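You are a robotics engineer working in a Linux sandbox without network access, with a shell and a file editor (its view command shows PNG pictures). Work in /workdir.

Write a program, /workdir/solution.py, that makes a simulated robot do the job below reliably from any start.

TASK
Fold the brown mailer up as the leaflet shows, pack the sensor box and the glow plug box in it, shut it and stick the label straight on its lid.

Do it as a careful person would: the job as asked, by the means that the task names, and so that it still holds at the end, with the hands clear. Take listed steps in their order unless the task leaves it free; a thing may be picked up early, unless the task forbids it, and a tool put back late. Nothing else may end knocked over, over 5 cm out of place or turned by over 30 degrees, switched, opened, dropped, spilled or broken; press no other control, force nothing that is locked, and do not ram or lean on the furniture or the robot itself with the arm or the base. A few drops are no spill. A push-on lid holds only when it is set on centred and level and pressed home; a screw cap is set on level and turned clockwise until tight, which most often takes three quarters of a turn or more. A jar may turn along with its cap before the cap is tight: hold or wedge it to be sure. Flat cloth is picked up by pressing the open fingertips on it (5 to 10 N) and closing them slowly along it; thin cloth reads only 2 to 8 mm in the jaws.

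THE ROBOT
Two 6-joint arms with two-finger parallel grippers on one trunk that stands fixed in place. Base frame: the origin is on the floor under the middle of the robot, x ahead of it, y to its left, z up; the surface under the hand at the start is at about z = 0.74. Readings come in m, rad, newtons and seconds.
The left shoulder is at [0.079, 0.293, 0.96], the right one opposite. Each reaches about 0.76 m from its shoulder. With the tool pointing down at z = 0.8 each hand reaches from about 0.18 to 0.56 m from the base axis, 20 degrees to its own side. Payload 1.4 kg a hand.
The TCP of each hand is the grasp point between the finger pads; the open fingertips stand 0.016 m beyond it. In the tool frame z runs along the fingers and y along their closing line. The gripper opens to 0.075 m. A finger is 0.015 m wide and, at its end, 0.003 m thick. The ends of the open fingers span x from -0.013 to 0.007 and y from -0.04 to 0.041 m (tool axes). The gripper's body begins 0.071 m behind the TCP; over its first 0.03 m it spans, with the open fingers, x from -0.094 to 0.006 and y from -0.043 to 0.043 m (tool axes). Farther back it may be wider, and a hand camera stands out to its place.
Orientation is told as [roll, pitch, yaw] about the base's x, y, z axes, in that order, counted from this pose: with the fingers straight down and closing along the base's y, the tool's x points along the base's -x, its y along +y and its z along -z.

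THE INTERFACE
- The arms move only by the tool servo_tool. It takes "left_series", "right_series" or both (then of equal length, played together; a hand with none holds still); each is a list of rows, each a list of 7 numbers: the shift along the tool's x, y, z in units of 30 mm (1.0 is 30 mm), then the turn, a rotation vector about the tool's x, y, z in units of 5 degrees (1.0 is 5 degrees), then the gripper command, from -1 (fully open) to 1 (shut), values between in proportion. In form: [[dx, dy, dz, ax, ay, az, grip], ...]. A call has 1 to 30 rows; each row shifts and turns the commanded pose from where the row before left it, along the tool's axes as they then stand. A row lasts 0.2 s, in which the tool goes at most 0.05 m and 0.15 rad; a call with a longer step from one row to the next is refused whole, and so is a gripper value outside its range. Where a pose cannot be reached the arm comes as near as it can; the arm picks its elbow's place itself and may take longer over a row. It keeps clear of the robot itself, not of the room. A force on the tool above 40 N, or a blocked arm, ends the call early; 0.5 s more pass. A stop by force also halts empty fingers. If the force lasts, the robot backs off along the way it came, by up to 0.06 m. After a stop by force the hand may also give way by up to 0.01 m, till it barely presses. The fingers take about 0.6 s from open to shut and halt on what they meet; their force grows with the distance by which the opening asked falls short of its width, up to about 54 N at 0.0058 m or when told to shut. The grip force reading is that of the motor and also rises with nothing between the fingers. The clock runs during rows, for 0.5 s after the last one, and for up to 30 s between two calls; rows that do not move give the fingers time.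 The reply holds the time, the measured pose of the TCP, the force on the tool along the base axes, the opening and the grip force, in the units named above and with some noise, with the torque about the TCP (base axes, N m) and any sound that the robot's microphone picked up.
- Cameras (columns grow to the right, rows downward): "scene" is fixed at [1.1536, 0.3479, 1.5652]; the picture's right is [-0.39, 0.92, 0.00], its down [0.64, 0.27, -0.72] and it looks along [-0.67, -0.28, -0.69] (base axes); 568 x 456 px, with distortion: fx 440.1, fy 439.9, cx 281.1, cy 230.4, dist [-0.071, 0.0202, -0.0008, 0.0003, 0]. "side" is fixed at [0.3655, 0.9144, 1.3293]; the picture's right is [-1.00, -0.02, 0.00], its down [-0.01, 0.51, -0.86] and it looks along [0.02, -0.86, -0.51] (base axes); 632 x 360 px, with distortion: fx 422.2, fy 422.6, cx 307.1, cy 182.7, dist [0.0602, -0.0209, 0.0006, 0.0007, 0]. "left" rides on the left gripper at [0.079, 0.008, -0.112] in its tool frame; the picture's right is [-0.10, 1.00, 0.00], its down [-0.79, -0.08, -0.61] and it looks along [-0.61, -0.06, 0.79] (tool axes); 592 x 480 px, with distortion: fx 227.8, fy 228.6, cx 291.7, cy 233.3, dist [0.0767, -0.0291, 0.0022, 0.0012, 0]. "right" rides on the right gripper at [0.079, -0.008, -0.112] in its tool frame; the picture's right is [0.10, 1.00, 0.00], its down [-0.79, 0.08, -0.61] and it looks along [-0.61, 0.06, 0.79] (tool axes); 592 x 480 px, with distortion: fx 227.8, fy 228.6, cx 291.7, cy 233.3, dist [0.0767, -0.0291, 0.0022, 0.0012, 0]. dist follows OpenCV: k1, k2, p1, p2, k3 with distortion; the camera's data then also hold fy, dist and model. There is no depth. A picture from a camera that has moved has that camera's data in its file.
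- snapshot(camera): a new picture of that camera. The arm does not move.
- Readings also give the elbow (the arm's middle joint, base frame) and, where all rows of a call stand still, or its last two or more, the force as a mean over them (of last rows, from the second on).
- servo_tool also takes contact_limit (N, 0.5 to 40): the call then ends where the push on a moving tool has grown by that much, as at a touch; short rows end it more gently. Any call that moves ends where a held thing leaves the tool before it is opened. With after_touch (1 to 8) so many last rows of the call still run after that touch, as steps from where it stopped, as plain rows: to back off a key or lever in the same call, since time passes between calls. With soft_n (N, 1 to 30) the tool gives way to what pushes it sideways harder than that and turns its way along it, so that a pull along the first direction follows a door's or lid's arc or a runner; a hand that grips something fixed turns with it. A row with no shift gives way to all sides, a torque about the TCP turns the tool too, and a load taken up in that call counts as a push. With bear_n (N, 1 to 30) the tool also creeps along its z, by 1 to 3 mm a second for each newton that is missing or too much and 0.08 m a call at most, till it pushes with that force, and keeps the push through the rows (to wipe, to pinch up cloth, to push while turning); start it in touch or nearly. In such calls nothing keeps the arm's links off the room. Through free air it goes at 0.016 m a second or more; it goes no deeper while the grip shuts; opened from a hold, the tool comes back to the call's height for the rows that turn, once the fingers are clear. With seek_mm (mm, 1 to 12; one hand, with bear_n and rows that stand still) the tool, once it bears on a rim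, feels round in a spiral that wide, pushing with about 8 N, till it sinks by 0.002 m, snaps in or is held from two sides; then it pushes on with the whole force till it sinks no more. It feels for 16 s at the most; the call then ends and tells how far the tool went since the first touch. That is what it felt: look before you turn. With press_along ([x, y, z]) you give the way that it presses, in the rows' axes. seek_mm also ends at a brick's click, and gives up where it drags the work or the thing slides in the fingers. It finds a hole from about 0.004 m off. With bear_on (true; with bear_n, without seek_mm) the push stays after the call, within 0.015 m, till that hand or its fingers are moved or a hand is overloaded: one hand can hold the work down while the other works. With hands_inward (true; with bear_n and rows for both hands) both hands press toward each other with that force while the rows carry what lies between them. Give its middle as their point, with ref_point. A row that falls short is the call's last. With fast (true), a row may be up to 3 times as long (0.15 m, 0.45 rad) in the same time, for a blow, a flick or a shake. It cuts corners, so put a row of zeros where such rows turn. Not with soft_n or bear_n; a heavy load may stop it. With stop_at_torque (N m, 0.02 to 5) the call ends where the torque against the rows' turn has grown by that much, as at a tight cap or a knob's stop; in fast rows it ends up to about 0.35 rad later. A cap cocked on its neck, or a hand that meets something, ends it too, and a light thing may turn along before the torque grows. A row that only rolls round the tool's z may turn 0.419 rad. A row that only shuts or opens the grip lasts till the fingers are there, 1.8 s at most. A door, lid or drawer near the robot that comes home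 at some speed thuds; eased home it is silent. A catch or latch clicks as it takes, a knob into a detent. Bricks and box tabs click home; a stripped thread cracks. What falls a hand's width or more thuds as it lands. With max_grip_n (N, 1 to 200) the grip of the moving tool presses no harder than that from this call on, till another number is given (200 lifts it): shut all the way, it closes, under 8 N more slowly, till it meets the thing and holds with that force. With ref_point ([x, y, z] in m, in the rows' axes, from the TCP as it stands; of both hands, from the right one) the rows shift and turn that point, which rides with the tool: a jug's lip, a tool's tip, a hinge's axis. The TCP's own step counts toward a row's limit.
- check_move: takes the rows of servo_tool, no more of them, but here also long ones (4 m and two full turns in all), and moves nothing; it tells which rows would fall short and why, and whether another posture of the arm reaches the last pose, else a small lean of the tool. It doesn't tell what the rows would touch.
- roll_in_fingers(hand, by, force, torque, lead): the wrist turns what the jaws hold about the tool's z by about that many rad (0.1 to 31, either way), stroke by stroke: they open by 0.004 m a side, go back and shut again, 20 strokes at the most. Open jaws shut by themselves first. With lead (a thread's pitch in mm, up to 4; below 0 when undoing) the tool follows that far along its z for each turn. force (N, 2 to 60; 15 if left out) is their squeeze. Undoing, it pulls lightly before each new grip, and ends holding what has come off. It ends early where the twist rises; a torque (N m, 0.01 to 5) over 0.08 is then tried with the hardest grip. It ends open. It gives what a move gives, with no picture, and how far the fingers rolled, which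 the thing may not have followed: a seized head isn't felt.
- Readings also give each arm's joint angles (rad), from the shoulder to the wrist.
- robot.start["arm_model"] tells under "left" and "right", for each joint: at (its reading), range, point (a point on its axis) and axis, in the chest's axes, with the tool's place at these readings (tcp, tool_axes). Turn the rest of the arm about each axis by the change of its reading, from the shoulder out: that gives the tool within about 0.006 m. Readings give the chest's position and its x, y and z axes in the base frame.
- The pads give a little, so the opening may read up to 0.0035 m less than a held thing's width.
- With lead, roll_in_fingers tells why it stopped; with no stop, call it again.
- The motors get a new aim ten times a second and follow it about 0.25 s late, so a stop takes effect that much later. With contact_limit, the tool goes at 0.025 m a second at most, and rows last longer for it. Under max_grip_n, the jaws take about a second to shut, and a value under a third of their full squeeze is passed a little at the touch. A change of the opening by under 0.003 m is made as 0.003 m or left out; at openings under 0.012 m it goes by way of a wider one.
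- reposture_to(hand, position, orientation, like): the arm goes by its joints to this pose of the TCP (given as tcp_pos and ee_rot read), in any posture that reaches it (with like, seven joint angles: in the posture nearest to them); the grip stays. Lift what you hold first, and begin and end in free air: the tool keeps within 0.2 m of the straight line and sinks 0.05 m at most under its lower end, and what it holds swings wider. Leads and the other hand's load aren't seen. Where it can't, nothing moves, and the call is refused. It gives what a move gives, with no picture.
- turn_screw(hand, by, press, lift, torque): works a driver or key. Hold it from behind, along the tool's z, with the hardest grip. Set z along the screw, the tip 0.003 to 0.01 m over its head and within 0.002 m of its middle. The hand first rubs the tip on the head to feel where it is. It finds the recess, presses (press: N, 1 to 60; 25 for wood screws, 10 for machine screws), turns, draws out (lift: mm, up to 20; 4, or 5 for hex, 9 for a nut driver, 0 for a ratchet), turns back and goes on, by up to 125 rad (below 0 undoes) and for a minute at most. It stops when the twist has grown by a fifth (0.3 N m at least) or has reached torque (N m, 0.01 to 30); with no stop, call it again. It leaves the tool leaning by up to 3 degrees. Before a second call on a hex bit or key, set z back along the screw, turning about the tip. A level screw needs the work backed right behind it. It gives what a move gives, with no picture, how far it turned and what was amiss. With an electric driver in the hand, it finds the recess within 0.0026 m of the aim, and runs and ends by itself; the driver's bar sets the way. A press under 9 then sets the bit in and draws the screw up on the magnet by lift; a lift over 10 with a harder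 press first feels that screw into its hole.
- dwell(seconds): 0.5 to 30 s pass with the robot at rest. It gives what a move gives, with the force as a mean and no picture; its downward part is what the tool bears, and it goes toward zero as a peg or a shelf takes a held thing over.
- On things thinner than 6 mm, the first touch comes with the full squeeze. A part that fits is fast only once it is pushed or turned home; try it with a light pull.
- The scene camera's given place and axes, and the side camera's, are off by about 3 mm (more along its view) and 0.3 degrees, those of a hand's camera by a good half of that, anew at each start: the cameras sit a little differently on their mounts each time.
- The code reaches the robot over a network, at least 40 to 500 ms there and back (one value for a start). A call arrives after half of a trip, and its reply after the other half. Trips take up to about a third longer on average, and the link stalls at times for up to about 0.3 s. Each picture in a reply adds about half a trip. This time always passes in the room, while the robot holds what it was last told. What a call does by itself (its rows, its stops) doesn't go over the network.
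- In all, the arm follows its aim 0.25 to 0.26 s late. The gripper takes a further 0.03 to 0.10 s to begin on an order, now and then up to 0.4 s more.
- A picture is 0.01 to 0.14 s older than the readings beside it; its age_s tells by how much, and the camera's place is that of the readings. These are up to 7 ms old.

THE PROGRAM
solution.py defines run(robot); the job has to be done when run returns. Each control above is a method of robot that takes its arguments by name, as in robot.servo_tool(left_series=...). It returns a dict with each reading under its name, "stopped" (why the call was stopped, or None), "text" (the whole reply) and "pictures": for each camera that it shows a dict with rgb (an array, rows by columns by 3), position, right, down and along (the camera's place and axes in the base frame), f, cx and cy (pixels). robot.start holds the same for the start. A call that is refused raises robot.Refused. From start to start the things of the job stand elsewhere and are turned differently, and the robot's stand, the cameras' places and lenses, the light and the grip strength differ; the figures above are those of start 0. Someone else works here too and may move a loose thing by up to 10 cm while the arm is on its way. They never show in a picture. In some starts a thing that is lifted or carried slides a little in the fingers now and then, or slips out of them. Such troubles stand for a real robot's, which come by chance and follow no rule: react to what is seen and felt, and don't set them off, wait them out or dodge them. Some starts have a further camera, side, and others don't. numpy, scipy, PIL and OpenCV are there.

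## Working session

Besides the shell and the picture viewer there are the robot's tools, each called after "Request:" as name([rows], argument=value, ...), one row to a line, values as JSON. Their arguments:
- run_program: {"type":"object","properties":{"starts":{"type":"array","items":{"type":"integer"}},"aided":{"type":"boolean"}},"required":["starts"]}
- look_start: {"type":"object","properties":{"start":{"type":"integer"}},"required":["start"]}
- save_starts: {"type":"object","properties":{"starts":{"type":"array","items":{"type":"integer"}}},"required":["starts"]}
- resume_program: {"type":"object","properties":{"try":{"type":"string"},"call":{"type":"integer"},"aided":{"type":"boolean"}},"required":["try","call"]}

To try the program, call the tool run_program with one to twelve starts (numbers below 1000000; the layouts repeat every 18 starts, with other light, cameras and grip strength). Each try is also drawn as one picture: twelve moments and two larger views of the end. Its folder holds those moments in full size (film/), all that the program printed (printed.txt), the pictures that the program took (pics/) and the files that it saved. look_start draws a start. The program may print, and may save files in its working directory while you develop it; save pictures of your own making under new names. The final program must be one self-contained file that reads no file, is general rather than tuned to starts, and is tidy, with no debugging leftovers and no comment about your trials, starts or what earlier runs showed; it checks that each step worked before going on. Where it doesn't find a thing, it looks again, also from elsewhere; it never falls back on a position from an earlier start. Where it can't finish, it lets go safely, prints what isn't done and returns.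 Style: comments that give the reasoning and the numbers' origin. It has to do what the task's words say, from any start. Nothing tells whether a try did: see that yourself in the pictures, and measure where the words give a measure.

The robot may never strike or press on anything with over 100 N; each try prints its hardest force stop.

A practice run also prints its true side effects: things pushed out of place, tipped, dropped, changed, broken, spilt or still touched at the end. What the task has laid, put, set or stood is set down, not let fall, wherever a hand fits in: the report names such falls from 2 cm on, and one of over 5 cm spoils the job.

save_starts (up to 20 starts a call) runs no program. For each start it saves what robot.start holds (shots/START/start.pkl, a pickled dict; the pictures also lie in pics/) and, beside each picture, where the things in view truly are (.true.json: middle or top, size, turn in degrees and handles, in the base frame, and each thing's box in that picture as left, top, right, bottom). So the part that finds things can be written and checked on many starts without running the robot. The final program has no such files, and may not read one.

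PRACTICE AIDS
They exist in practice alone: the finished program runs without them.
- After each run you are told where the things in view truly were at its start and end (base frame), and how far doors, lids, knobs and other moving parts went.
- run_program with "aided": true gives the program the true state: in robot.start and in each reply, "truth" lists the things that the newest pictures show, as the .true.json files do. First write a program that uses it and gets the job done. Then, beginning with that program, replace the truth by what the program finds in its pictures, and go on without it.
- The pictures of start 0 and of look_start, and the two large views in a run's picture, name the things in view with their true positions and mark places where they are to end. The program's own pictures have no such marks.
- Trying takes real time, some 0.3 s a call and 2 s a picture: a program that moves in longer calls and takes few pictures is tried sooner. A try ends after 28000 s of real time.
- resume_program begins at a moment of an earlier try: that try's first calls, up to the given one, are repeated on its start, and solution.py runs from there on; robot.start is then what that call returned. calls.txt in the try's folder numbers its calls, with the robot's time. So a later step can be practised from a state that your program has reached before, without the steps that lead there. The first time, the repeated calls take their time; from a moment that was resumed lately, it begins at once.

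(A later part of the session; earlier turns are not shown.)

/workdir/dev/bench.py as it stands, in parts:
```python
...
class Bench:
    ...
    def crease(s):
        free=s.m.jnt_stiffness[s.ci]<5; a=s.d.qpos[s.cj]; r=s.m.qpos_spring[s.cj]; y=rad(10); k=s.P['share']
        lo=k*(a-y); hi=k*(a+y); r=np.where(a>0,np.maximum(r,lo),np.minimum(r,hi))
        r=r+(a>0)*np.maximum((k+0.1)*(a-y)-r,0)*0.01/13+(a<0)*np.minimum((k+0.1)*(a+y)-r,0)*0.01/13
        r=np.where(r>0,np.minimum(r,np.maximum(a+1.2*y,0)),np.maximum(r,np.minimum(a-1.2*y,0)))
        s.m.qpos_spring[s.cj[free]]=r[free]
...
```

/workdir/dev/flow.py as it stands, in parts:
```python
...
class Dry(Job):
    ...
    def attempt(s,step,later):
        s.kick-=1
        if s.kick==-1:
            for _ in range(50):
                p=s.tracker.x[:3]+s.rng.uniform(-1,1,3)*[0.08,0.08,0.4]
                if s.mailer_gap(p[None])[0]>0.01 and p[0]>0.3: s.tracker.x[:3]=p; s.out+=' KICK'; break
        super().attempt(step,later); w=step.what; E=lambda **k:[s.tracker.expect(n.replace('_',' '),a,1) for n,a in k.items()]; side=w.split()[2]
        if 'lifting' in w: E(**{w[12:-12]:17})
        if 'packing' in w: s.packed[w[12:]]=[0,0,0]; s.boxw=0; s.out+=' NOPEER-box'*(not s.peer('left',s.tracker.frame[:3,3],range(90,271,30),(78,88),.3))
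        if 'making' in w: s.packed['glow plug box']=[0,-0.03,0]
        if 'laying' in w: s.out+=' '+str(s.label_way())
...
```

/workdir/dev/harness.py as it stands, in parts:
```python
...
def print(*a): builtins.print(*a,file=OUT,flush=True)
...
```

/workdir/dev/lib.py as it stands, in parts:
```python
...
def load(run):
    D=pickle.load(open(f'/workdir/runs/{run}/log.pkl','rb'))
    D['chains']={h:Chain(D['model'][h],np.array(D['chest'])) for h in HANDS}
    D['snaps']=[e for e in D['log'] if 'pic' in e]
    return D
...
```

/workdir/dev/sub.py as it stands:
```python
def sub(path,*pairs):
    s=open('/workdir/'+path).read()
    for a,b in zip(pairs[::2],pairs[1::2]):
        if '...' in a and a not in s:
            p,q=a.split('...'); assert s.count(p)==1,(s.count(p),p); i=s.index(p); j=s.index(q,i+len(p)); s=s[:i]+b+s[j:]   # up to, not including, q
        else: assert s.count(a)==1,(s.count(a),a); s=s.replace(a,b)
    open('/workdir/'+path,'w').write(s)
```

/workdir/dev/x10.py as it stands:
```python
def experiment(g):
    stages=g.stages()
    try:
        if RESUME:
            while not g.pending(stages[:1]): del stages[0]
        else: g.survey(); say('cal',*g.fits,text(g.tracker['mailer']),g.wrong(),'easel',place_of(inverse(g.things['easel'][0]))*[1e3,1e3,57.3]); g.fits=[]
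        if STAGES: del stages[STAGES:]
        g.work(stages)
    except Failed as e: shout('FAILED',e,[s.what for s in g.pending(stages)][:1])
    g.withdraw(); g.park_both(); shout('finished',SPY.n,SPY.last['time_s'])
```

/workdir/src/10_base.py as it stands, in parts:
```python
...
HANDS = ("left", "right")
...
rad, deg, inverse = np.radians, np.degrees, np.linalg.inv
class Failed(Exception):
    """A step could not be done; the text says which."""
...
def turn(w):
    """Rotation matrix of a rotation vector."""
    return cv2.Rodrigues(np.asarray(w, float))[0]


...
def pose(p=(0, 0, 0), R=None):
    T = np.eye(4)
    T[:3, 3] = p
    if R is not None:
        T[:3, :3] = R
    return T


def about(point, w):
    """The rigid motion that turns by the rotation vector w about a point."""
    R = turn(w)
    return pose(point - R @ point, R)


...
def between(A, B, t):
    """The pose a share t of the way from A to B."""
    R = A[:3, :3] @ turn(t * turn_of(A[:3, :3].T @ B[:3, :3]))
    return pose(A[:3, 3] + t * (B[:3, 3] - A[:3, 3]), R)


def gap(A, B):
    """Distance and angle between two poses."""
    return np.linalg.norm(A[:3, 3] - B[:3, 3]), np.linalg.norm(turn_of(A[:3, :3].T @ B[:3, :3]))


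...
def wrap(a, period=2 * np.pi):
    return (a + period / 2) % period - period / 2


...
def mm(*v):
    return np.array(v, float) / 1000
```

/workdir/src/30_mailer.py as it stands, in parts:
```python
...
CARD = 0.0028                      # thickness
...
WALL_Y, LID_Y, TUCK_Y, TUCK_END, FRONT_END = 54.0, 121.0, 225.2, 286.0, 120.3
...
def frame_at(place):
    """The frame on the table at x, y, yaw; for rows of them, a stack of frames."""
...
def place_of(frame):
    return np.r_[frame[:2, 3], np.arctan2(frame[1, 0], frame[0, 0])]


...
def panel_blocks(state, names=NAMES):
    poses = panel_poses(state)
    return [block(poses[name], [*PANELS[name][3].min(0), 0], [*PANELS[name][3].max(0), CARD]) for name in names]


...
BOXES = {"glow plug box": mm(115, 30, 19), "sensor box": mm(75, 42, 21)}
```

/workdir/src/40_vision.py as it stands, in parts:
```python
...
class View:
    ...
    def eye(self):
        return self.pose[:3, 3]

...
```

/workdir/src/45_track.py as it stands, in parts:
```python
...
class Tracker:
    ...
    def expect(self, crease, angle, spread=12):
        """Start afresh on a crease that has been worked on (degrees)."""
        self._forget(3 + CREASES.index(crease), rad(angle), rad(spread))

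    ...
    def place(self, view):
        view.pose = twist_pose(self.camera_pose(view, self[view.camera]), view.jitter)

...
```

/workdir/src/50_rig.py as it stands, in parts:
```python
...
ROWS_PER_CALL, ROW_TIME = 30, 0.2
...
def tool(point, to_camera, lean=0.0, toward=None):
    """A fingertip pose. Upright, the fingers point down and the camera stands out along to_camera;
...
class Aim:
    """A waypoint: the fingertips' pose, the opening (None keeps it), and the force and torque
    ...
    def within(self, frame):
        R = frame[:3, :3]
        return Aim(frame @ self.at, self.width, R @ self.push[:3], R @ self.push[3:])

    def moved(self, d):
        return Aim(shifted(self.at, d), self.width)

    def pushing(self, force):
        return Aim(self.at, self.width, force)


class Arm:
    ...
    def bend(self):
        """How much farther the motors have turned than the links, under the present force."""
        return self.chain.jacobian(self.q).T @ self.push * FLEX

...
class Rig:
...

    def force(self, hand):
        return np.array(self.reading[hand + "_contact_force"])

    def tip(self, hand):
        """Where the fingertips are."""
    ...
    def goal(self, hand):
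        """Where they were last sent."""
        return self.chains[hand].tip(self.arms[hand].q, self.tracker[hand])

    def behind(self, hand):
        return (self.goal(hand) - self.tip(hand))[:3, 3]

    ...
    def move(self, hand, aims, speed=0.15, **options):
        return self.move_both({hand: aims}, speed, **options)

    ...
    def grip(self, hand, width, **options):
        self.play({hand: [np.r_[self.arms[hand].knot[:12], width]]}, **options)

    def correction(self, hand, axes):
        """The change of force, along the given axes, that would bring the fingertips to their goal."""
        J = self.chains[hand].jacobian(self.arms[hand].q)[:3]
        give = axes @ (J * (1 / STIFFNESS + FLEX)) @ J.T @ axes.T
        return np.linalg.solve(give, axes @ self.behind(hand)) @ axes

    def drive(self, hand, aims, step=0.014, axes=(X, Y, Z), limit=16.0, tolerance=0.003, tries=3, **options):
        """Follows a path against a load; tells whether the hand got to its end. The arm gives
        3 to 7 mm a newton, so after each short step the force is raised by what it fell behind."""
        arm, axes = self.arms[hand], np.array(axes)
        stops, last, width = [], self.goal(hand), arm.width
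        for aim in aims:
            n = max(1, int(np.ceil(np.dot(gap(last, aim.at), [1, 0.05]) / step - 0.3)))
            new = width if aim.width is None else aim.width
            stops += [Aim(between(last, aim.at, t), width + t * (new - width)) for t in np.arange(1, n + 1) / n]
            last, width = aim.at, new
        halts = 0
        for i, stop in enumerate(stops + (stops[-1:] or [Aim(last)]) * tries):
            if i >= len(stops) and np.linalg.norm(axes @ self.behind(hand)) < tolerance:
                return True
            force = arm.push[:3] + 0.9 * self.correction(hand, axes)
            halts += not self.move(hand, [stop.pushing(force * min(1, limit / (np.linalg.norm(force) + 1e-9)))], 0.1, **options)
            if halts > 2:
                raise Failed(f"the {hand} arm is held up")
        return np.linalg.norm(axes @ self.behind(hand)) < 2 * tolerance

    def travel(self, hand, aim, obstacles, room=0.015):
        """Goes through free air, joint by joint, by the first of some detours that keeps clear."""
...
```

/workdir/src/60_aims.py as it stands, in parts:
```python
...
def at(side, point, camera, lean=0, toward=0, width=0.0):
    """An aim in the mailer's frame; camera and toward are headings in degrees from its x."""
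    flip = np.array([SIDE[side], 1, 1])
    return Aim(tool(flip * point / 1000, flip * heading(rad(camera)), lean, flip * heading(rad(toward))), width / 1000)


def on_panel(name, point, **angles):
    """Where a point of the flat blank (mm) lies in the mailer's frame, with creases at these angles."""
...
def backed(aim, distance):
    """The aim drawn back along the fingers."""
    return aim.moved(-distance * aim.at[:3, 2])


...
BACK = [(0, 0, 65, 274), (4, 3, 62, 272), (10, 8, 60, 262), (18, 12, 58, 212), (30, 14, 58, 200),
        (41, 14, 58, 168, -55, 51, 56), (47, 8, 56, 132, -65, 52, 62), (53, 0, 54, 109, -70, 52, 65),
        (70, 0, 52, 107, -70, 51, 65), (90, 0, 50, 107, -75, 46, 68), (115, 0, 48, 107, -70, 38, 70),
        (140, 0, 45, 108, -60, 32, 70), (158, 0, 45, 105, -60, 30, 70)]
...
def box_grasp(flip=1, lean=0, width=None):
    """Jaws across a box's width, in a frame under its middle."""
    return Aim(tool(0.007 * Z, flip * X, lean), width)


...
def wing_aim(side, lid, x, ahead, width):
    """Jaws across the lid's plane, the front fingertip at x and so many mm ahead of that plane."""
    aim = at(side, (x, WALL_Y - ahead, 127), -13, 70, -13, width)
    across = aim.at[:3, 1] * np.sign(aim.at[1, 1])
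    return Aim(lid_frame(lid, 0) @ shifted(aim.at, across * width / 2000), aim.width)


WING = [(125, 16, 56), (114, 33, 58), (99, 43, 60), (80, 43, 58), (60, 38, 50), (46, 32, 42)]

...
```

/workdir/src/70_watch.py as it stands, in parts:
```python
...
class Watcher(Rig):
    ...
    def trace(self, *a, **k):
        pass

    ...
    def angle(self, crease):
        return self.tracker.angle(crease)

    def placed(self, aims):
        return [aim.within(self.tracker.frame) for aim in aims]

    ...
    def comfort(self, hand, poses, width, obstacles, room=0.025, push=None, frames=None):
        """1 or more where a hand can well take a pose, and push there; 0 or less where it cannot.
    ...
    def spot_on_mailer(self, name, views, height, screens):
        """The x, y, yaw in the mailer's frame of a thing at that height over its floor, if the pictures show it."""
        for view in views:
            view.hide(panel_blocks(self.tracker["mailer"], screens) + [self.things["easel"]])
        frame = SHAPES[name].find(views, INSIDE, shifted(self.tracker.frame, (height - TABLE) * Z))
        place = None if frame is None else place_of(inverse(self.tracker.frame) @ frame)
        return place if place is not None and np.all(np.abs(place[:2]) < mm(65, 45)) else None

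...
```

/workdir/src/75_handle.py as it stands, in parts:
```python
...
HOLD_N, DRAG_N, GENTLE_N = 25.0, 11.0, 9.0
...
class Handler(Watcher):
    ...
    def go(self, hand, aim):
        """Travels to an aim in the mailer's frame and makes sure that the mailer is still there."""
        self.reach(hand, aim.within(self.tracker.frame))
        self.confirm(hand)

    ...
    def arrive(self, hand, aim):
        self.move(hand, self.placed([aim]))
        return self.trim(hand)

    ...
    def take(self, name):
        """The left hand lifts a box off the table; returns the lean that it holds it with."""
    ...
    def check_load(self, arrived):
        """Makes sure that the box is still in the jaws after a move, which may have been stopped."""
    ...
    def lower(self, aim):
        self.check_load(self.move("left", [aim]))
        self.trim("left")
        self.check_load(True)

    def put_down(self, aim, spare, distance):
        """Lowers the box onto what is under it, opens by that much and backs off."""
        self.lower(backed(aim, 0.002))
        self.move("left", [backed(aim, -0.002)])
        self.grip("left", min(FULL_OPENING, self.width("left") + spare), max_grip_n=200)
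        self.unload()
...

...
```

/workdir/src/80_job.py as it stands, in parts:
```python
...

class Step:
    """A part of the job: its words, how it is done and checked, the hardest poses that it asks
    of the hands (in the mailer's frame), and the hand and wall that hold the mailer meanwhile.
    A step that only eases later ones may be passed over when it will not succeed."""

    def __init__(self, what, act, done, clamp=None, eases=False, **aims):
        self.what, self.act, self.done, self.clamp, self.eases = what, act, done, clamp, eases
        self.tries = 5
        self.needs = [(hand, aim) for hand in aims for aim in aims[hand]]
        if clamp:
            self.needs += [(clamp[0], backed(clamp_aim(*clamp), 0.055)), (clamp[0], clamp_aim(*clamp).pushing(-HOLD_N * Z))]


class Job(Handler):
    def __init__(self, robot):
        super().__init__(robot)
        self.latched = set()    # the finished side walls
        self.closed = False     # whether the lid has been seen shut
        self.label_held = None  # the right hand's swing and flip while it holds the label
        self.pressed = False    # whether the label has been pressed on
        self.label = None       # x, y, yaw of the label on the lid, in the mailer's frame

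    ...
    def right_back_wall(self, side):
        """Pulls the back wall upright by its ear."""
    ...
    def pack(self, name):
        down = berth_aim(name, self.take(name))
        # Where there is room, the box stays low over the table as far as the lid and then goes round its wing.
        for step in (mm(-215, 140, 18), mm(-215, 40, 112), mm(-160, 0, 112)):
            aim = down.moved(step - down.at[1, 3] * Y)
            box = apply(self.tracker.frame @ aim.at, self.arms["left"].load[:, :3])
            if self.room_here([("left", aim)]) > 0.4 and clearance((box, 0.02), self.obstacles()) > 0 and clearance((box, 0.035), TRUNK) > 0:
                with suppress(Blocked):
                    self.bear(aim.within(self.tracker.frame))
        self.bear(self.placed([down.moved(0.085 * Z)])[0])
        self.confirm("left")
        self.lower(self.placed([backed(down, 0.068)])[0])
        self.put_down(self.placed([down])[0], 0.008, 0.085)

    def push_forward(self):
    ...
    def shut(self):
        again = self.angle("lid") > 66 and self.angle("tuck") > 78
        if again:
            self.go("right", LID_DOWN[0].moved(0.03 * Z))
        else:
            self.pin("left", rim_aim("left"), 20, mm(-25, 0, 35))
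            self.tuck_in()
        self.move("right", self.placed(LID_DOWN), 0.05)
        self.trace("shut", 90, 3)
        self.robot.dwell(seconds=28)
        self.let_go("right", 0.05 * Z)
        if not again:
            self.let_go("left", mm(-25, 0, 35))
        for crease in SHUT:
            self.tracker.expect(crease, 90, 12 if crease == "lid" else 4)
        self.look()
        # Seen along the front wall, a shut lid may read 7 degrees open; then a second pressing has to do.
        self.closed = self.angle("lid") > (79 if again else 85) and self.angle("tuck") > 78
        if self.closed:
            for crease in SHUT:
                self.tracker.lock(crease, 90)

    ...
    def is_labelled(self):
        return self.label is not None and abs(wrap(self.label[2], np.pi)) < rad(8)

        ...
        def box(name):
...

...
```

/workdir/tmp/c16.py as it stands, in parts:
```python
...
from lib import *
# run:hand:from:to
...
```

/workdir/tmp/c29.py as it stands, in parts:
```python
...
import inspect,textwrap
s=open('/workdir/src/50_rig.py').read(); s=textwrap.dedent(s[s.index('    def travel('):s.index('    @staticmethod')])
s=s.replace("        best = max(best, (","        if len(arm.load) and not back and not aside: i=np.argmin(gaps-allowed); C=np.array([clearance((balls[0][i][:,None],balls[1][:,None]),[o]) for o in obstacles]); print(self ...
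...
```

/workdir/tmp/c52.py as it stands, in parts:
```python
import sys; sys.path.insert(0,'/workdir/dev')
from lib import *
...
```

```bash
cd /workdir && cat dev/sub.py && cat > tmp/e.py <<'E'
import sys; sys.path.insert(0,'/workdir/dev')
from sub import sub
sub('src/50_rig.py',
'''        """Follows a path against a load; tells...            halts += not''',
'''        """Follows a path against a load. The arm gives 3 to 7 mm a newton, so after each short step
        the force that the aims foresee is put right by what the hand has fallen behind."""
        arm = self.arms[hand]
        stops, last, width = [], Aim(self.goal(hand)), arm.width
        for aim in aims:
            n = max(1, int(np.ceil(np.dot(gap(last.at, aim.at), [1, 0.05]) / DRIVE_STEP - 0.3)))
            new, more = width if aim.width is None else aim.width, (aim.push - last.push)[:3] / n
            stops += [Aim(between(last.at, aim.at, t), width + t * (new - width), more) for t in np.arange(1, n + 1) / n]
            last, width = aim, new
        halts = 0
        for i, stop in enumerate(stops + [Aim(last.at, width)] * tries):
            if i >= len(stops) and np.linalg.norm(self.behind(hand)) < tolerance:
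                return
            force = arm.push[:3] + stop.push[:3] + 0.9 * self.correction(hand, np.eye(3))
''',
'''    def drive(self, hand, aims, step=0.014, axes=(X, Y, Z), limit=16.0, tolerance=0.003, tries=3, **options):''',
'''    def drive(self, hand, aims, limit=16.0, tolerance=0.003, tries=2):''',
''' + 1e-9)))], 0.1, **options)''',''' + 1e-9)))], 0.1)''',
'''        return np.linalg.norm(axes @ self.behind(hand)) < 2 * tolerance
''','',
'''    def force(self, hand):
        return np.array(self.reading[hand + "_contact_force"])

''','')
E
grep -n "drive(" src/*.py | cut -c1-170; grep -n "\.force(" src/*.py dev/harness.py | cut -c1-100; sed -n 1,22p src/50_rig.py
```

```text
def sub(path,*pairs):
    s=open('/workdir/'+path).read()
    for a,b in zip(pairs[::2],pairs[1::2]):
        if '...' in a and a not in s:
            p,q=a.split('...'); assert s.count(p)==1,(s.count(p),p); i=s.index(p); j=s.index(q,i+len(p)); s=s[:i]+b+s[j:]   # up to, not including, q
        else: assert s.count(a)==1,(s.count(a),a); s=s.replace(a,b)
    open('/workdir/'+path,'w').write(s)
src/50_rig.py:208:    def drive(self, hand, aims, step=0.014, axes=(X, Y, Z), limit=16.0, tolerance=0.003, tries=3, **options):
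src/75_handle.py:49:        self.drive(hand, [], limit=4, tolerance=0.0015, tries=2)
src/80_job.py:58:        self.drive("left", self.placed([back_aim(*p) for p in BACK]), tries=2, limit=10)
src/80_job.py:75:        self.drive("right", way[:5], tries=0, limit=11)
src/80_job.py:79:        self.drive("right", way[6:], tries=2, limit=11)
src/80_job.py:96:        self.drive(side, self.placed(way), limit=8, tries=2)
src/80_job.py:108:        self.drive(side, self.placed([Aim(about(mm(0, WALL_Y, 1.4), X * rad(96 - lean)) @ grasp.at)]), limit=5, tries=1)
src/80_job.py:122:        self.drive(side, self.placed(way), tries=0)
src/80_job.py:189:        self.drive("left", [], limit=3, tolerance=0.0015, tries=2)
src/80_job.py:213:        self.drive(side, self.placed([wing_aim(side, lid, *p) for p in WING]), limit=8, tries=2)
src/80_job.py:222:        self.drive("right", self.placed([tuck_aim(lid, tuck, *jaws)]), limit=limit, tries=1)
src/80_job.py:247:        self.drive("right", self.placed([tuck_aim(*p) for p in TUCK_IN[2:]]), limit=8, tries=2)
dev/harness.py:66:    say(tag,h,'at',a,'off',a-b,'F',M[:3,:3]@g.force(h),'w %.1f'%(g.width(h)*1000))


# ------------------------------------------------------------------ moving the arms

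FULL_OPENING = 0.075
ROWS_PER_CALL, ROW_TIME = 30, 0.2
# Ways round things, shortest first: how far the hand rises, draws back toward its shoulder and steps aside.
DETOURS = sorted(((rise, back, aside) for rise in (0, 0.025, 0.05, 0.1, 0.18, 0.25) for back in (0, 0.05, 0.11)
                  for aside in (0, 0.06, 0.14)), key=lambda way: np.dot(way, [1, 1.2, 1.4]))
# Friction keeps each joint this far behind its aim (rad), so the aim is led by as much.
LAG = np.array([0.003, 0.012, 0.010, 0.006, 0.006, 0.006])
# N m per rad between a joint and its aim, from pressing on the table and reading the force.
STIFFNESS = np.array([80.0, 80.0, 80.0, 10.0, 10.0, 10.0])
# Rad per N m between a motor and its link: pressed on the table, the tips read 3 to 8 mm too low.
FLEX = np.array([0.0005, 0.0007, 0.0005, 0.008, 0.010, 0.010])


def tool(point, to_camera, lean=0.0, toward=None):
    """A fingertip pose. Upright, the fingers point down and the camera stands out along to_camera;
    from there the wrist is leant by `lean` degrees toward the level direction `toward`."""
    x = unit([to_camera[0], to_camera[1], 0])
    R = np.array([x, np.cross(-Z, x), -Z]).T
```

```bash
cd /workdir && cp -r src bak/src073 && cat >> tmp/e.py <<'E'
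sub('src/50_rig.py','''ROWS_PER_CALL, ROW_TIME = 30, 0.2
''','''ROWS_PER_CALL, ROW_TIME = 30, 0.2
DRIVE_STEP = 0.014                 # how far a loaded hand goes between two readings
''')
sub('src/75_handle.py',', tolerance=0.0015, tries=2)',', tolerance=0.0015)',
'''self.check_load(self.move("left", [aim]))''','''self.check_load(self.move("left", [aim], 0.08))''')
sub('src/60_aims.py',
'''def front_aim(angle, r):...def back_aim''',
'''def front_aim(angle, r, rest=None):
    """Fingertips on the front wall, r mm from its crease. Given the angle at which the wall rests, they also
    push as hard as it takes: 0.26 N m for each rad of spring, which is 15 degrees and a third of the bend."""
    aim = at("right", on_panel("front", (30, -WALL_Y - r, -2.5), front=angle), 185, np.interp(angle, [20, 120, 165], [48, 66, 60]), -82)
    spring = 0 if rest is None else np.clip(angle - rest, 0, 15 + angle / 3)
    return aim.pushing(0.26 * rad(spring) / (r / 1000) * turn(-X * rad(angle)) @ Z)


''',
'''    """Jaws across a box's width, in a frame under its middle."""...def lid_frame''',
'''    """Jaws across a box's width, in a frame under its middle; the fingers widen toward that middle."""
    return Aim(tool(mm(7 * flip, 0, 7), flip * X, lean), width)


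# Where the boxes are let go: x, y, yaw. Any farther right, the fingers' roots would meet the side wall.
BERTHS = {"glow plug box": mm(-2, 2, 0), "sensor box": mm(-2, 24, 0)}


def berth_aim(name, place=None, lean=0, width=None):
    """Jaws on a box in the mailer, tilted so that the wrist keeps off the standing lid."""
    x, y, yaw = BERTHS[name] if place is None else place
    tilt = rad(np.interp(y, [-0.012, 0.002, 0.024], [0, 8, 17]))
    return box_grasp(-1, lean, width).within(pose([x, y, CARD + BOXES[name][1] / 2 * np.sin(tilt)], turn(X * tilt) @ turn(Z * yaw)))


def spread_aim(way):
    """The jaws opening from beside the back wall: the front finger goes that far, the hind one hardly at all."""
    return at("right", (-9, 33 - 360 * way, 12), 180, 12, -90, 1280 * way)


''',
'''WING = [''','''def lid_aim(side, back, lid, ahead):
    """Open jaws across the lid's edge, past its flat wing, with the back wall at that angle."""
    return wing_aim(side, lid, 70, ahead, 70).within(about(mm(0, WALL_Y, 1.4), X * rad(back - 90)))


WING = [''')
sub('src/70_watch.py','''        place = None if frame is None else place_of(inverse(self.tracker.frame) @ frame)
        return place if place is not None and np.all(np.abs(place[:2]) < mm(65, 45)) else None''',
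'''        if frame is None:
            return None
        x, y, yaw = place_of(inverse(self.tracker.frame) @ frame)
        return np.array([x, y, wrap(yaw, np.pi)]) if abs(x) < 0.065 and abs(y) < 0.045 else None''')
sub('src/80_job.py',
'''        self.closed = False ''','''        self.laid = set()       # the boxes that have been set down in the mailer, not fallen into it
        self.closed = False ''',
'''for p in BACK]), tries=2, limit=10)
''','''for p in BACK]), limit=10)
        self.drive("left", [], limit=15)    # the last 3 degrees, which it needs to stay near upright, go stiffly
''',
'''        way = [(min(self.angle("front") - 6, 20), 60)...        self.robot.dwell''',
'''        rest = self.angle("front")
        way = [(min(rest - 6, 20), 60), (25, 57), (45, 53), (62, 47), (78, 41)]
        self.drive("right", self.placed([front_aim(*p, rest) for p in way]), tries=0, limit=11)
        # At the top of the arc the loaded wrist would spring up over the rim, so the push is turned downward.
        push = self.arms["right"].push[:3]
        self.move("right", [self.placed([front_aim(90, 39)])[0].pushing(push - 0.45 * np.linalg.norm(push[:2]) * Z)], 0.1)
        self.drive("right", self.placed([front_aim(*p) for p in ((115, 41), (140, 45), (156, 46))]), limit=11)
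''',
'''self.placed(way), limit=8, tries=2)''','''self.placed(way), limit=8)''',
'''for p in WING]), limit=8, tries=2)''','''for p in WING]), limit=8)''',
'''TUCK_IN[2:]]), limit=8, tries=2)''','''TUCK_IN[2:]]), limit=8)''',
'''        """Pulls the back wall upright by its ear."""...        first, *way''',
'''        """Pushes the back wall upright by the lid: under 85 degrees, its ear props up the side wall's top."""
        lid = self.angle("lid")
        first, last = lid_aim(side, self.angle("back"), lid, 17), lid_aim(side, 86, lid, 20)
        self.go(side, backed(first, 0.09))
        self.arrive(side, first)
        self.drive(side, self.placed([lid_aim(side, 98, lid + 7, 67)]), limit=4, tries=1)
        self.trace("righted", 0)
        self.move(side, self.placed([last, backed(last, 0.09)]), 0.1)
        self.tracker.expect("back", 86, 4)

    def roll_wall(self, side):
        sprung = self.angle(f"{side} outer") > 30
        if not self.latched:
            self.right_back_wall(side)
''',
'''        down = berth_aim(name, self.take(name))''','''        down = berth_aim(name, lean=self.take(name))''',
'''        self.put_down(self.placed([down])[0], 0.008, 0.085)
...    # -------------------------------------------------------------- the lid''',
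'''        self.set_in(name, down)

    def set_in(self, name, down):
        self.put_down(self.placed([down])[0], 0.008, 0.085)
        self.laid.add(name)

    def berthed(self, name):
        """Whether a box has been set down square, its ends 4 mm inside where the wings come down."""
        x, _, yaw = self.packed[name]
        return name in self.laid and abs(x) + BOXES[name][0] / 2 < 0.068 and abs(yaw) < rad(8)

    def repack(self, name):
        """Takes up a box that has fallen into the mailer or lies awry in it, and sets it down in its berth."""
        aside = min(0, BERTHS[name][0] - self.packed[name][0]) * X
        grasp = berth_aim(name, self.packed[name], width=BOXES[name][1] + 0.012).moved(aside)
        down = berth_aim(name).moved(aside)
        walls = panel_blocks(self.tracker["mailer"], ("front", "back", "left inner", "right inner"))
        if self.comfort("left", self.placed([grasp])[0].at[None], grasp.width, walls, 0.003)[0] < -1:
            raise Failed("the fingers have no room beside it")
        self.go("left", backed(grasp, 0.085))
        for aim in (backed(grasp, 0.025), grasp):
            self.arrive("left", aim)
        self.grip("left", 0, max_grip_n=GENTLE_N)
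        del self.packed[name]
        self.trace("retaken")
        self.move("left", self.placed([backed(Aim(grasp.at), 0.012), backed(down, 0.012)]), 0.06)
        self.set_in(name, down)

    def push_forward(self):
        """Spreads the jaws between the first box and the back wall, which leaves 10 mm for the tuck.

        A plain push would slide the light mailer along. A second push adds what the first fell short by."""
        short = self.packed.pop("glow plug box")[1] - FRONT_BERTH
        way = 0.036 + short * (short < 0.007)
        self.go("left", backed(spread_aim(0), 0.085))
        self.arrive("left", spread_aim(0))
        self.move("left", self.placed([spread_aim(part) for part in np.linspace(0.2, 1, 7) * way]), 0.05)
        self.drive("left", [], limit=3, tolerance=0.0015)
        end = Aim(spread_aim(way).at, 0.03)
        self.move("left", self.placed([end, backed(end, 0.085)]), 0.1)

''',
'''        self.trace("shut", 90, 3)
''','''        home = self.behind("right")[2] > -0.002     # the finger reads 6 mm low on a shut lid, 10 mm high on one that is held up
        self.trace("shut", 90, 3)
''',
'''self.closed = self.angle''','''self.closed = home and self.angle''',
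'''abs(wrap(self.label[2], np.pi))''','''abs(self.label[2])''',
'''            return Step(f"packing the {name}"...        def wing''',
'''            aims = [berth_aim(name), berth_aim(name).moved(0.085 * Z)]
            return [Step(f"packing the {name}", partial(self.pack, name), lambda: name in self.packed, left=aims),
                    Step(f"setting the {name} straight", partial(self.repack, name), partial(self.berthed, name), eases=True, left=aims)]

''',
'''            [box("glow plug box"),...            [Step("bending''',
'''            [*box("glow plug box"),
             Step("making room for the second box", self.push_forward, lambda: self.packed["glow plug box"][1] < FRONT_BERTH + 0.003,
                  eases=True, left=[spread_aim(0), backed(spread_aim(0.036), 0.085)])],
            box("sensor box"),
''',
'''

class Step:''','''FRONT_BERTH = -0.0265              # y of the first box once it has been pushed forward


class Step:''')
E
python3 tmp/e.py && sed -i "s/if 'packing' in w: s.packed\[w\[12:\]\]=\[0,0,0\]/if 'packing' in w: s.packed[w[12:]]=np.zeros(3)/" dev/flow.py && OMP_NUM_THREADS=1 python3 dev/flow.py 3 7 | cut -c1-600
```

```text
3 509 calls 890s cpu 55  z20 |lffe 400 40 -30 r1.30 |rfw 400 100 -40 |llife 487 60 -70 r1.30 |frfe 500 120 -110 r1.30 |rrw 412 200 -105 r0.77 |pgpb 400 140 -40 r1.30 |pgpb 400 140 -40 r1.30 z23 z117 z217 z217 z59 taken 1 30 z28 z146 z121 z121 z54 |bt 362 140 -80 r0.94 |sl 375 60 -105 r1.30 |llsol 375 40 -75 r1.30 (-30, 1)
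7 534 calls 952s cpu 60  z20 z20 |lffe 387 120 -30 r1.30 |lffe 387 120 -30 r1.30 |rbw 350 40 -15 r0.58 |rfw 362 120 -25 r1.30 |lrife 350 140 -45 r1.30 |llife 475 100 -70 r1.14 |frfe 500 200 -110 r1.30 |rrw 437 160 -110 r0.84 |pgpb 437 120 -40 r1.30 |pgpb 437 120 -40 r1.30 z23 z117 z118 z118 z59 z27 z146 z121 z121 z61 |bt 350 180 -95 r0.87 |flw 350 -40 -90 r1.16 (0, 1)
```

```bash
cd /workdir && STAGES=1 python3 dev/build.py dev/x10.py 073_start140 222
```

```text
resume [222]
```

Request:
resume_program(try="073_start140", call=222, aided=true)

```text
start 140: the program ran to its end; ended at 480 s after 60 calls; force stops 0; side effects: none; picture: runs/076_start140/film.png
truly, at the start (base frame, m): brown mailer middle [0.279, 0.078, 0.741], turned -88.0 degrees; sensor box middle [0.359, 0.337, 0.75], turned -100.0 degrees; brown mailer inside top [0.283, 0.078, 0.743], turned -88.0 degrees; glow plug box middle [0.516, 0.302, 0.749], turned -65.0 degrees; label middle [0.427, -0.219, 0.815], turned -110.0 degrees; brown mailer left inner wall middle [0.271, 0.278, 0.741], turned to 0.0 degrees (shut 90.0, open 0.0); brown mailer left wall top middle [0.272, 0.241, 0.741], turned to 0.0 degrees (shut 90.0, open 0.0); brown mailer left back ear middle [0.36, 0.195, 0.741], turned to 0.0 degrees (shut 90.0, open 0.0); brown mailer left outer wall middle [0.274, 0.205, 0.741], turned to -0.0 degrees (shut 90.0, open 0.0); brown mailer right outer wall middle [0.283, -0.049, 0.741], turned to -0.0 degrees (shut 90.0, open 0.0); brown mailer left lid wing middle [0.448, 0.191, 0.741], turned to 0.0 degrees (shut 90.0, open 0.0); brown mailer right wall top middle [0.285, -0.086, 0.741], turned to 0.0 degrees (shut 90.0, open 0.0); brown mailer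 right inner wall middle [0.286, -0.122, 0.741], turned to 0.0 degrees (shut 90.0, open 0.0); brown mailer right front ear middle [0.197, -0.039, 0.741], turned to -0.0 degrees (shut 90.0, open 0.0); brown mailer left front ear middle [0.188, 0.188, 0.741], turned to -0.0 degrees (shut 90.0, open 0.0); brown mailer right back ear middle [0.369, -0.033, 0.741], turned to 0.0 degrees (shut 90.0, open 0.0)
truly, at the end (base frame, m): brown mailer middle [0.432, 0.12, 0.795], turned -2.0 degrees; sensor box middle [0.394, 0.494, 0.75], turned -120.0 degrees; brown mailer inside top [0.432, 0.123, 0.792], turned -2.0 degrees; glow plug box middle [0.317, 0.506, 0.749], turned 90.0 degrees; label middle [0.427, -0.219, 0.815], turned -110.0 degrees; brown mailer left lid wing middle [0.331, 0.264, 0.744], turned to 0.1 degrees (shut 90.0, open 0.0); brown mailer left front ear middle [0.318, 0.109, 0.877], turned to 0.1 degrees (shut 90.0, open 0.0); brown mailer tuck flap middle [0.441, 0.341, 0.751], turned to 16.6 degrees (shut 90.0, open 0.0); brown mailer left wall top middle [0.268, 0.128, 0.796], turned to 1.1 degrees (shut 90.0, open 0.0); brown mailer left outer wall middle [0.305, 0.126, 0.795], turned to 0.4 degrees (shut 90.0, open 0.0); label feeder middle [0.468, -0.233, 0.777], turned -110.0 degrees; brown mailer left inner wall middle [0.232, 0.131, 0.796], turned to 1.2 degrees (shut 90.0, open 0.0); brown mailer left back ear middle [0.321, 0.178, 0.744], turned to -4.5 degrees (shut 90.0, open 0.0); brown mailer lid middle [0.438, 0.26, 0.744], turned to -1.3 degrees (shut 90.0, open 0.0); brown mailer front wall middle [0.431, 0.104, 0.878], turned to 29.2 degrees (shut 90.0, open 0.0); brown mailer back wall middle [0.434, 0.174, 0.745], turned to 67.8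 degrees (shut 90.0, open 0.0)
truly, parts that move: brown mailer left inner wall turns from 90 (shut) to 0 (open) degrees: 0 at the start, 0 to 1.2 on the way, 1.2 at the end; brown mailer left wall top turns from 90 (shut) to 0 (open) degrees: 0 at the start, -0.1 to 6.6 on the way, 1.1 at the end; brown mailer left back ear turns from 90 (shut) to 0 (open) degrees: 0 at the start, -21.2 to 0 on the way, -4.5 at the end; brown mailer left outer wall turns from 90 (shut) to 0 (open) degrees: -0 at the start, -0 to 10.1 on the way, 0.4 at the end; brown mailer right outer wall turns from 90 (shut) to 0 (open) degrees: -0 at the start, -0.8 to 0.1 on the way, -0.4 at the end; brown mailer left lid wing turns from 90 (shut) to 0 (open) degrees: 0 at the start, 0 to 0.1 on the way, 0.1 at the end; brown mailer right wall top turns from 90 (shut) to 0 (open) degrees: 0 at the start, -1.5 to 0.2 on the way, -1.4 at the end; brown mailer right inner wall turns from 90 (shut) to 0 (open) degrees: 0 at the start, -1.3 to 0.2 on the way, -1.3 at the end
FAILED the mailer cannot be made out []
finished 282 480.1
```

```bash
cd /workdir && cut -c1-200 runs/076_start140/full.txt; python3 tmp/c52.py 76;  python3 tmp/c16.py 076_start140:right:230:255 | cut -c1-100
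```

```text
  == raising the front wall
   [247] !!  right hand out of reach, approached as far as the arm can: row 1 (row 1: the arm would meet the other arm; short by 0.006 m and 0.0 rad)
   [248] !!  right hand out of reach, approached as far as the arm can: row 1 (row 1: the arm would meet the other arm; short by 0.014 m and 0.017 rad)
[249 t=425] peak  w9.7/0.0 | (447,125,-50) front=15 back=77 tuck=17 LBE=-9 RBE=-9
   [250] !!  right hand out of reach, approached as far as the arm can: row 1 (row 1: the arm would meet the other arm; short by 0.026 m and 0.07 rad)
[266 t=453] PEER left [402.2  86.7 776.4] True
[271 t=462] PEER left [402.2  86.7 776.4] True
[276 t=470] PEER left [402.2  86.7 776.4] True
[281 t=478] PEER left [402.2  86.7 776.4] True
FAILED the mailer cannot be made out []
finished 282 480.1
== ckpt end call 282 t=480
076 140 (446,123,-50) 1 -0 -3 -2 -7 -0 -0 -6 2 -25 -31 -35 -34 -34 -26 | F 0.0 0.4 2.0 3.4 3.7 1.1 4.1 0.0 [ 0.5  7.8 13.6]
== 076_start140
230 r tip 30 -139 51 | off -0 -5 -1 | F 0 0 0 | w0.0
231 right; 232 r tip 32 -136 2 | off 2 -2 -1 | F 0 0 0 | w0.0
233 r tip 31 -133 3 | off 1 1 0 | F -1 1 -1 | w0.0
234 r tip 30 -123 5 | off -0 1 0 | F -1 1 -1 | w0.0
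235 r tip 30 -115 6 | off -0 -1 1 | F -1 1 -0 | w0.0
236 r tip 30 -112 11 | off 0 -1 -3 | F -1 2 -1 | w0.0
237 r tip 31 -109 20 | off 1 -1 -2 | F -1 1 0 | w0.0
238 r tip 31 -107 25 | off 1 -6 -5 | F -1 2 1 | w0.0
239 r tip 30 -96 37 | off -0 -2 1 | F -2 6 -0 | w0.0
240 r tip 28 -87 38 | off -1 0 -0 | F -2 8 -2 | w0.0
241 r tip 29 -83 36 | off -1 -3 -5 | F -2 8 -1 | w0.0
242 r tip 32 -65 42 | off 2 2 1 | F -2 10 -2 | w0.0
243 r tip 32 -69 18 | off 2 -11 -23 | F -2 10 -6 | w0.0
244 r tip 32 -64 14 | off 3 -15 -27 | F -1 8 -3 | w0.0
245 r tip 31 -59 9 | off 1 -18 -31 | F -2 10 -2 | w0.0
246 r tip 31 -49 8 | off 1 -17 -29 | F -2 11 -1 | w0.0
247 r tip 31 -43 6 | off 1 -21 -27 | F -2 11 0 | w0.0
248 r tip 32 -41 10 | off 2 -28 -14 | F 0 0 0 | w0.0
249  tip 32 -41 10 | off 0 0 0 | F 0 0 0 | w0.0
250 r tip 32 -41 10 | off -2 52 -52 | F 0 0 0 | w0.0
251 l tip 33 -6 60 | off 2 35 50 | F 0 0 0 | w0.0
252 scene; 253 side; 254 left; 255 right; 
```

```bash
cd /workdir && cat > tmp/e.py <<'E'
import sys; sys.path.insert(0,'/workdir/dev')
from sub import sub
sub('src/50_rig.py','tolerance=0.003, tries=2):','tolerance=0.003, tries=2, astray=np.inf):',
'''                raise Failed(f"the {hand} arm is held up")
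''','''                raise Failed(f"the {hand} arm is held up")
            if np.linalg.norm(self.behind(hand)) > astray:
                raise Failed(f"the {hand} hand has slid off its way")
''')
sub('src/80_job.py','''        way = [(min(rest - 6, 20), 60)...        self.robot.dwell''',
'''        way = [(min(rest - 6, 20), 60), (25, 57), (45, 53), (62, 47), (78, 42), (92, 41), (115, 42), (140, 45), (156, 46)]
        self.drive("right", self.placed([front_aim(*p, rest) for p in way]), limit=12, astray=0.024)
''')
E
python3 tmp/e.py && STAGES=1 python3 dev/build.py dev/x10.py 073_start140 222
```

```text
resume [222]
```

Request:
resume_program(try="073_start140", call=222, aided=true)

```text
start 140: the program ran to its end; ended at 485 s after 69 calls; force stops 0; side effects: none; picture: runs/077_start140/film.png
truly, at the start (base frame, m): brown mailer middle [0.279, 0.078, 0.741], turned -88.0 degrees; sensor box middle [0.359, 0.337, 0.75], turned -100.0 degrees; brown mailer inside top [0.283, 0.078, 0.743], turned -88.0 degrees; glow plug box middle [0.516, 0.302, 0.749], turned -65.0 degrees; label middle [0.427, -0.219, 0.815], turned -110.0 degrees; brown mailer left inner wall middle [0.271, 0.278, 0.741], turned to 0.0 degrees (shut 90.0, open 0.0); brown mailer left wall top middle [0.272, 0.241, 0.741], turned to 0.0 degrees (shut 90.0, open 0.0); brown mailer left back ear middle [0.36, 0.195, 0.741], turned to 0.0 degrees (shut 90.0, open 0.0); brown mailer left outer wall middle [0.274, 0.205, 0.741], turned to -0.0 degrees (shut 90.0, open 0.0); brown mailer right outer wall middle [0.283, -0.049, 0.741], turned to -0.0 degrees (shut 90.0, open 0.0); brown mailer left lid wing middle [0.448, 0.191, 0.741], turned to 0.0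 degrees (shut 90.0, open 0.0); brown mailer right wall top middle [0.285, -0.086, 0.741], turned to 0.0 degrees (shut 90.0, open 0.0); brown mailer right inner wall middle [0.286, -0.122, 0.741], turned to 0.0 degrees (shut 90.0, open 0.0); brown mailer right front ear middle [0.197, -0.039, 0.741], turned to -0.0 degrees (shut 90.0, open 0.0); brown mailer left front ear middle [0.188, 0.188, 0.741], turned to -0.0 degrees (shut 90.0, open 0.0); brown mailer right back ear middle [0.369, -0.033, 0.741], turned to 0.0 degrees (shut 90.0, open 0.0)
truly, at the end (base frame, m): brown mailer middle [0.457, 0.136, 0.741], turned -45.0 degrees; sensor box middle [0.394, 0.494, 0.75], turned -120.0 degrees; brown mailer inside top [0.46, 0.138, 0.743], turned -45.0 degrees; glow plug box middle [0.317, 0.506, 0.749], turned 90.0 degrees; label middle [0.427, -0.219, 0.815], turned -110.0 degrees; brown mailer left lid wing middle [0.439, 0.27, 0.857], turned to 0.1 degrees (shut 90.0, open 0.0); brown mailer left inner wall middle [0.315, 0.276, 0.742], turned to 0.0 degrees (shut 90.0, open 0.0); brown mailer left back ear middle [0.422, 0.262, 0.772], turned to -9.3 degrees (shut 90.0, open 0.0); brown mailer left wall top middle [0.34, 0.251, 0.742], turned to 0.2 degrees (shut 90.0, open 0.0); brown mailer left front ear middle [0.336, 0.175, 0.773], turned to -0.9 degrees (shut 90.0, open 0.0); brown mailer left outer wall middle [0.367, 0.225, 0.742], turned to 0.1 degrees (shut 90.0, open 0.0); brown mailer tuck flap middle [0.524, 0.203, 0.938], turned to 16.6 degrees (shut 90.0, open 0.0); label feeder middle [0.468, -0.233, 0.777], turned -110.0 degrees; brown mailer lid middle [0.515, 0.195, 0.857], turned to -0.2 degrees (shut 90.0, open 0.0); brown mailer back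 wall middle [0.501, 0.18, 0.774], turned to 75.9 degrees (shut 90.0, open 0.0); brown mailer front wall middle [0.417, 0.095, 0.775], turned to 84.5 degrees (shut 90.0, open 0.0)
truly, parts that move: brown mailer left inner wall turns from 90 (shut) to 0 (open) degrees: 0 at the start, 0 to 0 on the way, 0 at the end; brown mailer left wall top turns from 90 (shut) to 0 (open) degrees: 0 at the start, 0 to 0.2 on the way, 0.2 at the end; brown mailer left back ear turns from 90 (shut) to 0 (open) degrees: 0 at the start, -9.3 to 0 on the way, -9.3 at the end; brown mailer left outer wall turns from 90 (shut) to 0 (open) degrees: -0 at the start, -0 to 0.5 on the way, 0.1 at the end; brown mailer right outer wall turns from 90 (shut) to 0 (open) degrees: -0 at the start, -0 to 0.3 on the way, 0.2 at the end; brown mailer left lid wing turns from 90 (shut) to 0 (open) degrees: 0 at the start, 0 to 0.1 on the way, 0.1 at the end; brown mailer right wall top turns from 90 (shut) to 0 (open) degrees: 0 at the start, -0.1 to 0 on the way, -0 at the end; brown mailer right inner wall turns from 90 (shut) to 0 (open) degrees: 0 at the start, 0 to 0.1 on the way, 0 at the end
finished 291 484.8
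```

```bash
cd /workdir && cut -c1-200 runs/077_start140/full.txt; python3 tmp/c52.py 77;  python3 tmp/c16.py 077_start140:right:236:255 | cut -c1-100
```

```text
  == raising the front wall
raising the front wall: the right hand has slid off its way
[256 t=402] look 0.89 (452,128,-48) front=55 back=75 tuck=17 RBE=-9  !LBE=-1(-9)
  == raising the front wall
[283 t=468] peak  r off[0.2 -2.4 1.4] F[-2.1 9.6 -6.8] w9.4/0.0 | LBE=-9
[289 t=474] look 0.94 (458,134,-45) front=84 LBE=-4 
finished 291 484.8
== ckpt end call 291 t=485
077 140 (451,128,-48) -2 3 1 -1 0 0 -5 2 -2 -10 -9 -6 -8 0 0 | F -0.0 -0.1 -0.3 0.1 1.4 0.2 -1.1 -1.3 [ 0.6  7.8 13.5]
== 077_start140
236 r tip 29 -110 11 | off -1 0 -2 | F -1 2 -1 | w0.0
237 r tip 30 -108 22 | off 0 -0 -0 | F 0 -0 1 | w0.0
238 r tip 30 -104 27 | off 1 -4 -2 | F 0 1 2 | w0.0
239 r tip 31 -98 35 | off 1 -4 -1 | F -1 4 1 | w0.0
240 r tip 30 -87 38 | off 0 0 -0 | F -2 7 -1 | w0.0
241 r tip 30 -82 37 | off -0 -3 -4 | F -2 8 -1 | w0.0
242 r tip 30 -65 43 | off -0 2 1 | F -1 9 -1 | w0.0
243 r tip 32 -52 48 | off 2 4 6 | F -1 8 -2 | w0.0
244 r tip 31 -49 37 | off 2 -1 -5 | F -1 8 -3 | w0.0
245 r tip 28 -51 23 | off -2 -11 -18 | F -1 7 -3 | w0.0
246 r tip 27 -46 17 | off -3 -15 -20 | F -1 8 -4 | w0.0
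247 r tip 25 -56 7 | off -3 -10 -11 | F 0 0 0 | w0.0
248 r tip 25 -56 8 | off -3 -10 -9 | F 0 0 0 | w11.4
249 r tip 35 -102 45 | off -0 -5 -2 | F 0 0 0 | w12.1
250 l tip 35 -102 45 | off -0 -5 -2 | F 0 0 0 | w12.1
251 l tip 35 -102 45 | off -0 -5 -2 | F 0 0 0 | w12.1
252 l tip 35 -102 45 | off -0 -5 -2 | F 0 0 0 | w12.1
253 scene; 254 side; 255 left; 
```

```bash
cd /workdir && python3 tmp/c16.py 077_start140:left:226:246 077_start140:left:262:283 073_start129:left:184:207 | cut -c1-100 | awk '{printf "%s:%s,%s,%s  ", $1,$4,$5,$6} /==/{print ""}'; echo; python3 - <<'E'
import sys; sys.path.insert(0,'dev')
from lib import *
for run,a,b in (('077_start140',228,246),('073_start129',186,207)):
    D=load(run); print(run)
    for h in HANDS:
        print(' '.join('%d:%.0f,%.0f'%(e['n'],*(frame_at(e['x'][:3])[:3,:3].T@e['r'][h+'_contact_force'])[1:]) for e in D['log'] if a<=e['n']<=b and 'pic' not in e))
E
```

```text
==:,,  
226:1,22,12  227:1,21,12  228:1,21,2  229:1,21,2  230:r,tip,2  232:2,21,2  233:2,21,2  234:2,21,2  235:1,21,2  236:2,21,2  237:1,21,2  238:1,21,2  239:1,21,2  240:2,21,2  241:1,21,2  242:1,21,2  243:1,21,2  244:1,21,2  245:1,21,2  246:2,23,2  ==:,,  
262:1,22,11  263:-1,20,1  264:-1,20,1  265:r,tip,0  267:0,19,1  268:0,19,1  269:0,19,1  270:0,19,1  271:0,19,1  272:0,19,1  273:0,19,1  274:0,19,1  275:0,19,1  276:0,19,1  277:0,19,1  278:0,19,1  279:0,19,1  280:0,20,1  281:-1,24,1  282:-1,24,1  283:24,1,|  ==:,,  
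184:-3,23,9  185:-2,23,9  186:-2,23,3  187:-2,22,3  188:r,tip,-0  190:-0,21,3  191:-0,21,3  192:-0,21,3  193:-0,22,3  194:-0,22,3  195:-0,22,3  196:-0,22,3  197:-0,22,3  198:-0,22,3  199:-0,22,3  200:-0,22,3  201:-0,22,3  202:-0,22,3  203:-0,22,3  204:-0,22,3  205:-0,22,3  206:-0,22,3  207:-0,22,3  
077_start140
228:1,22 229:1,21 231:1,21 232:2,21 233:1,21 234:-1,23 235:2,22 236:1,23 237:1,22 238:1,22 239:1,21 240:1,23 241:1,22 242:1,21 243:-0,21 244:1,21 245:1,20 246:0,21
228:2,1 229:1,3 231:-2,3 232:-2,2 233:-1,2 234:-9,6 235:-1,2 236:1,-4 237:1,-4 238:-1,-5 239:-5,-3 240:-5,1 241:-6,0 242:-5,0 243:-6,2 244:-7,2 245:-8,3 246:-11,4
073_start129
186:1,22 187:-0,23 189:0,23 190:-0,23 191:-0,23 192:1,23 193:0,24 194:-0,24 195:1,23 196:1,22 197:1,25 198:0,24 199:0,24 200:0,24 201:-1,24 202:-1,23 203:0,23 204:0,23 205:0,25 206:-1,24 207:0,24
186:1,-1 187:-0,0 189:-1,2 190:-2,2 191:-1,2 192:-2,1 193:-1,3 194:-0,-3 195:-4,-1 196:-5,-2 197:-6,1 198:-7,1 199:-7,0 200:-8,1 201:-5,1 202:-5,2 203:-4,3 204:-5,4 205:-9,7 206:-9,7 207:-9,10
```

```bash
cd /workdir && cat > tmp/e.py <<'E'
import sys; sys.path.insert(0,'/workdir/dev')
from sub import sub
sub('src/80_job.py','(62, 47), (78, 42), (92, 41), (115, 42), (140, 45), (156, 46)]','(62, 50), (78, 48), (92, 48), (115, 49), (140, 50), (156, 49)]','limit=12, astray','limit=11, astray')
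E
python3 tmp/e.py && STAGES=1 python3 dev/build.py dev/x10.py 073_start140 222
```

```text
resume [222]
```

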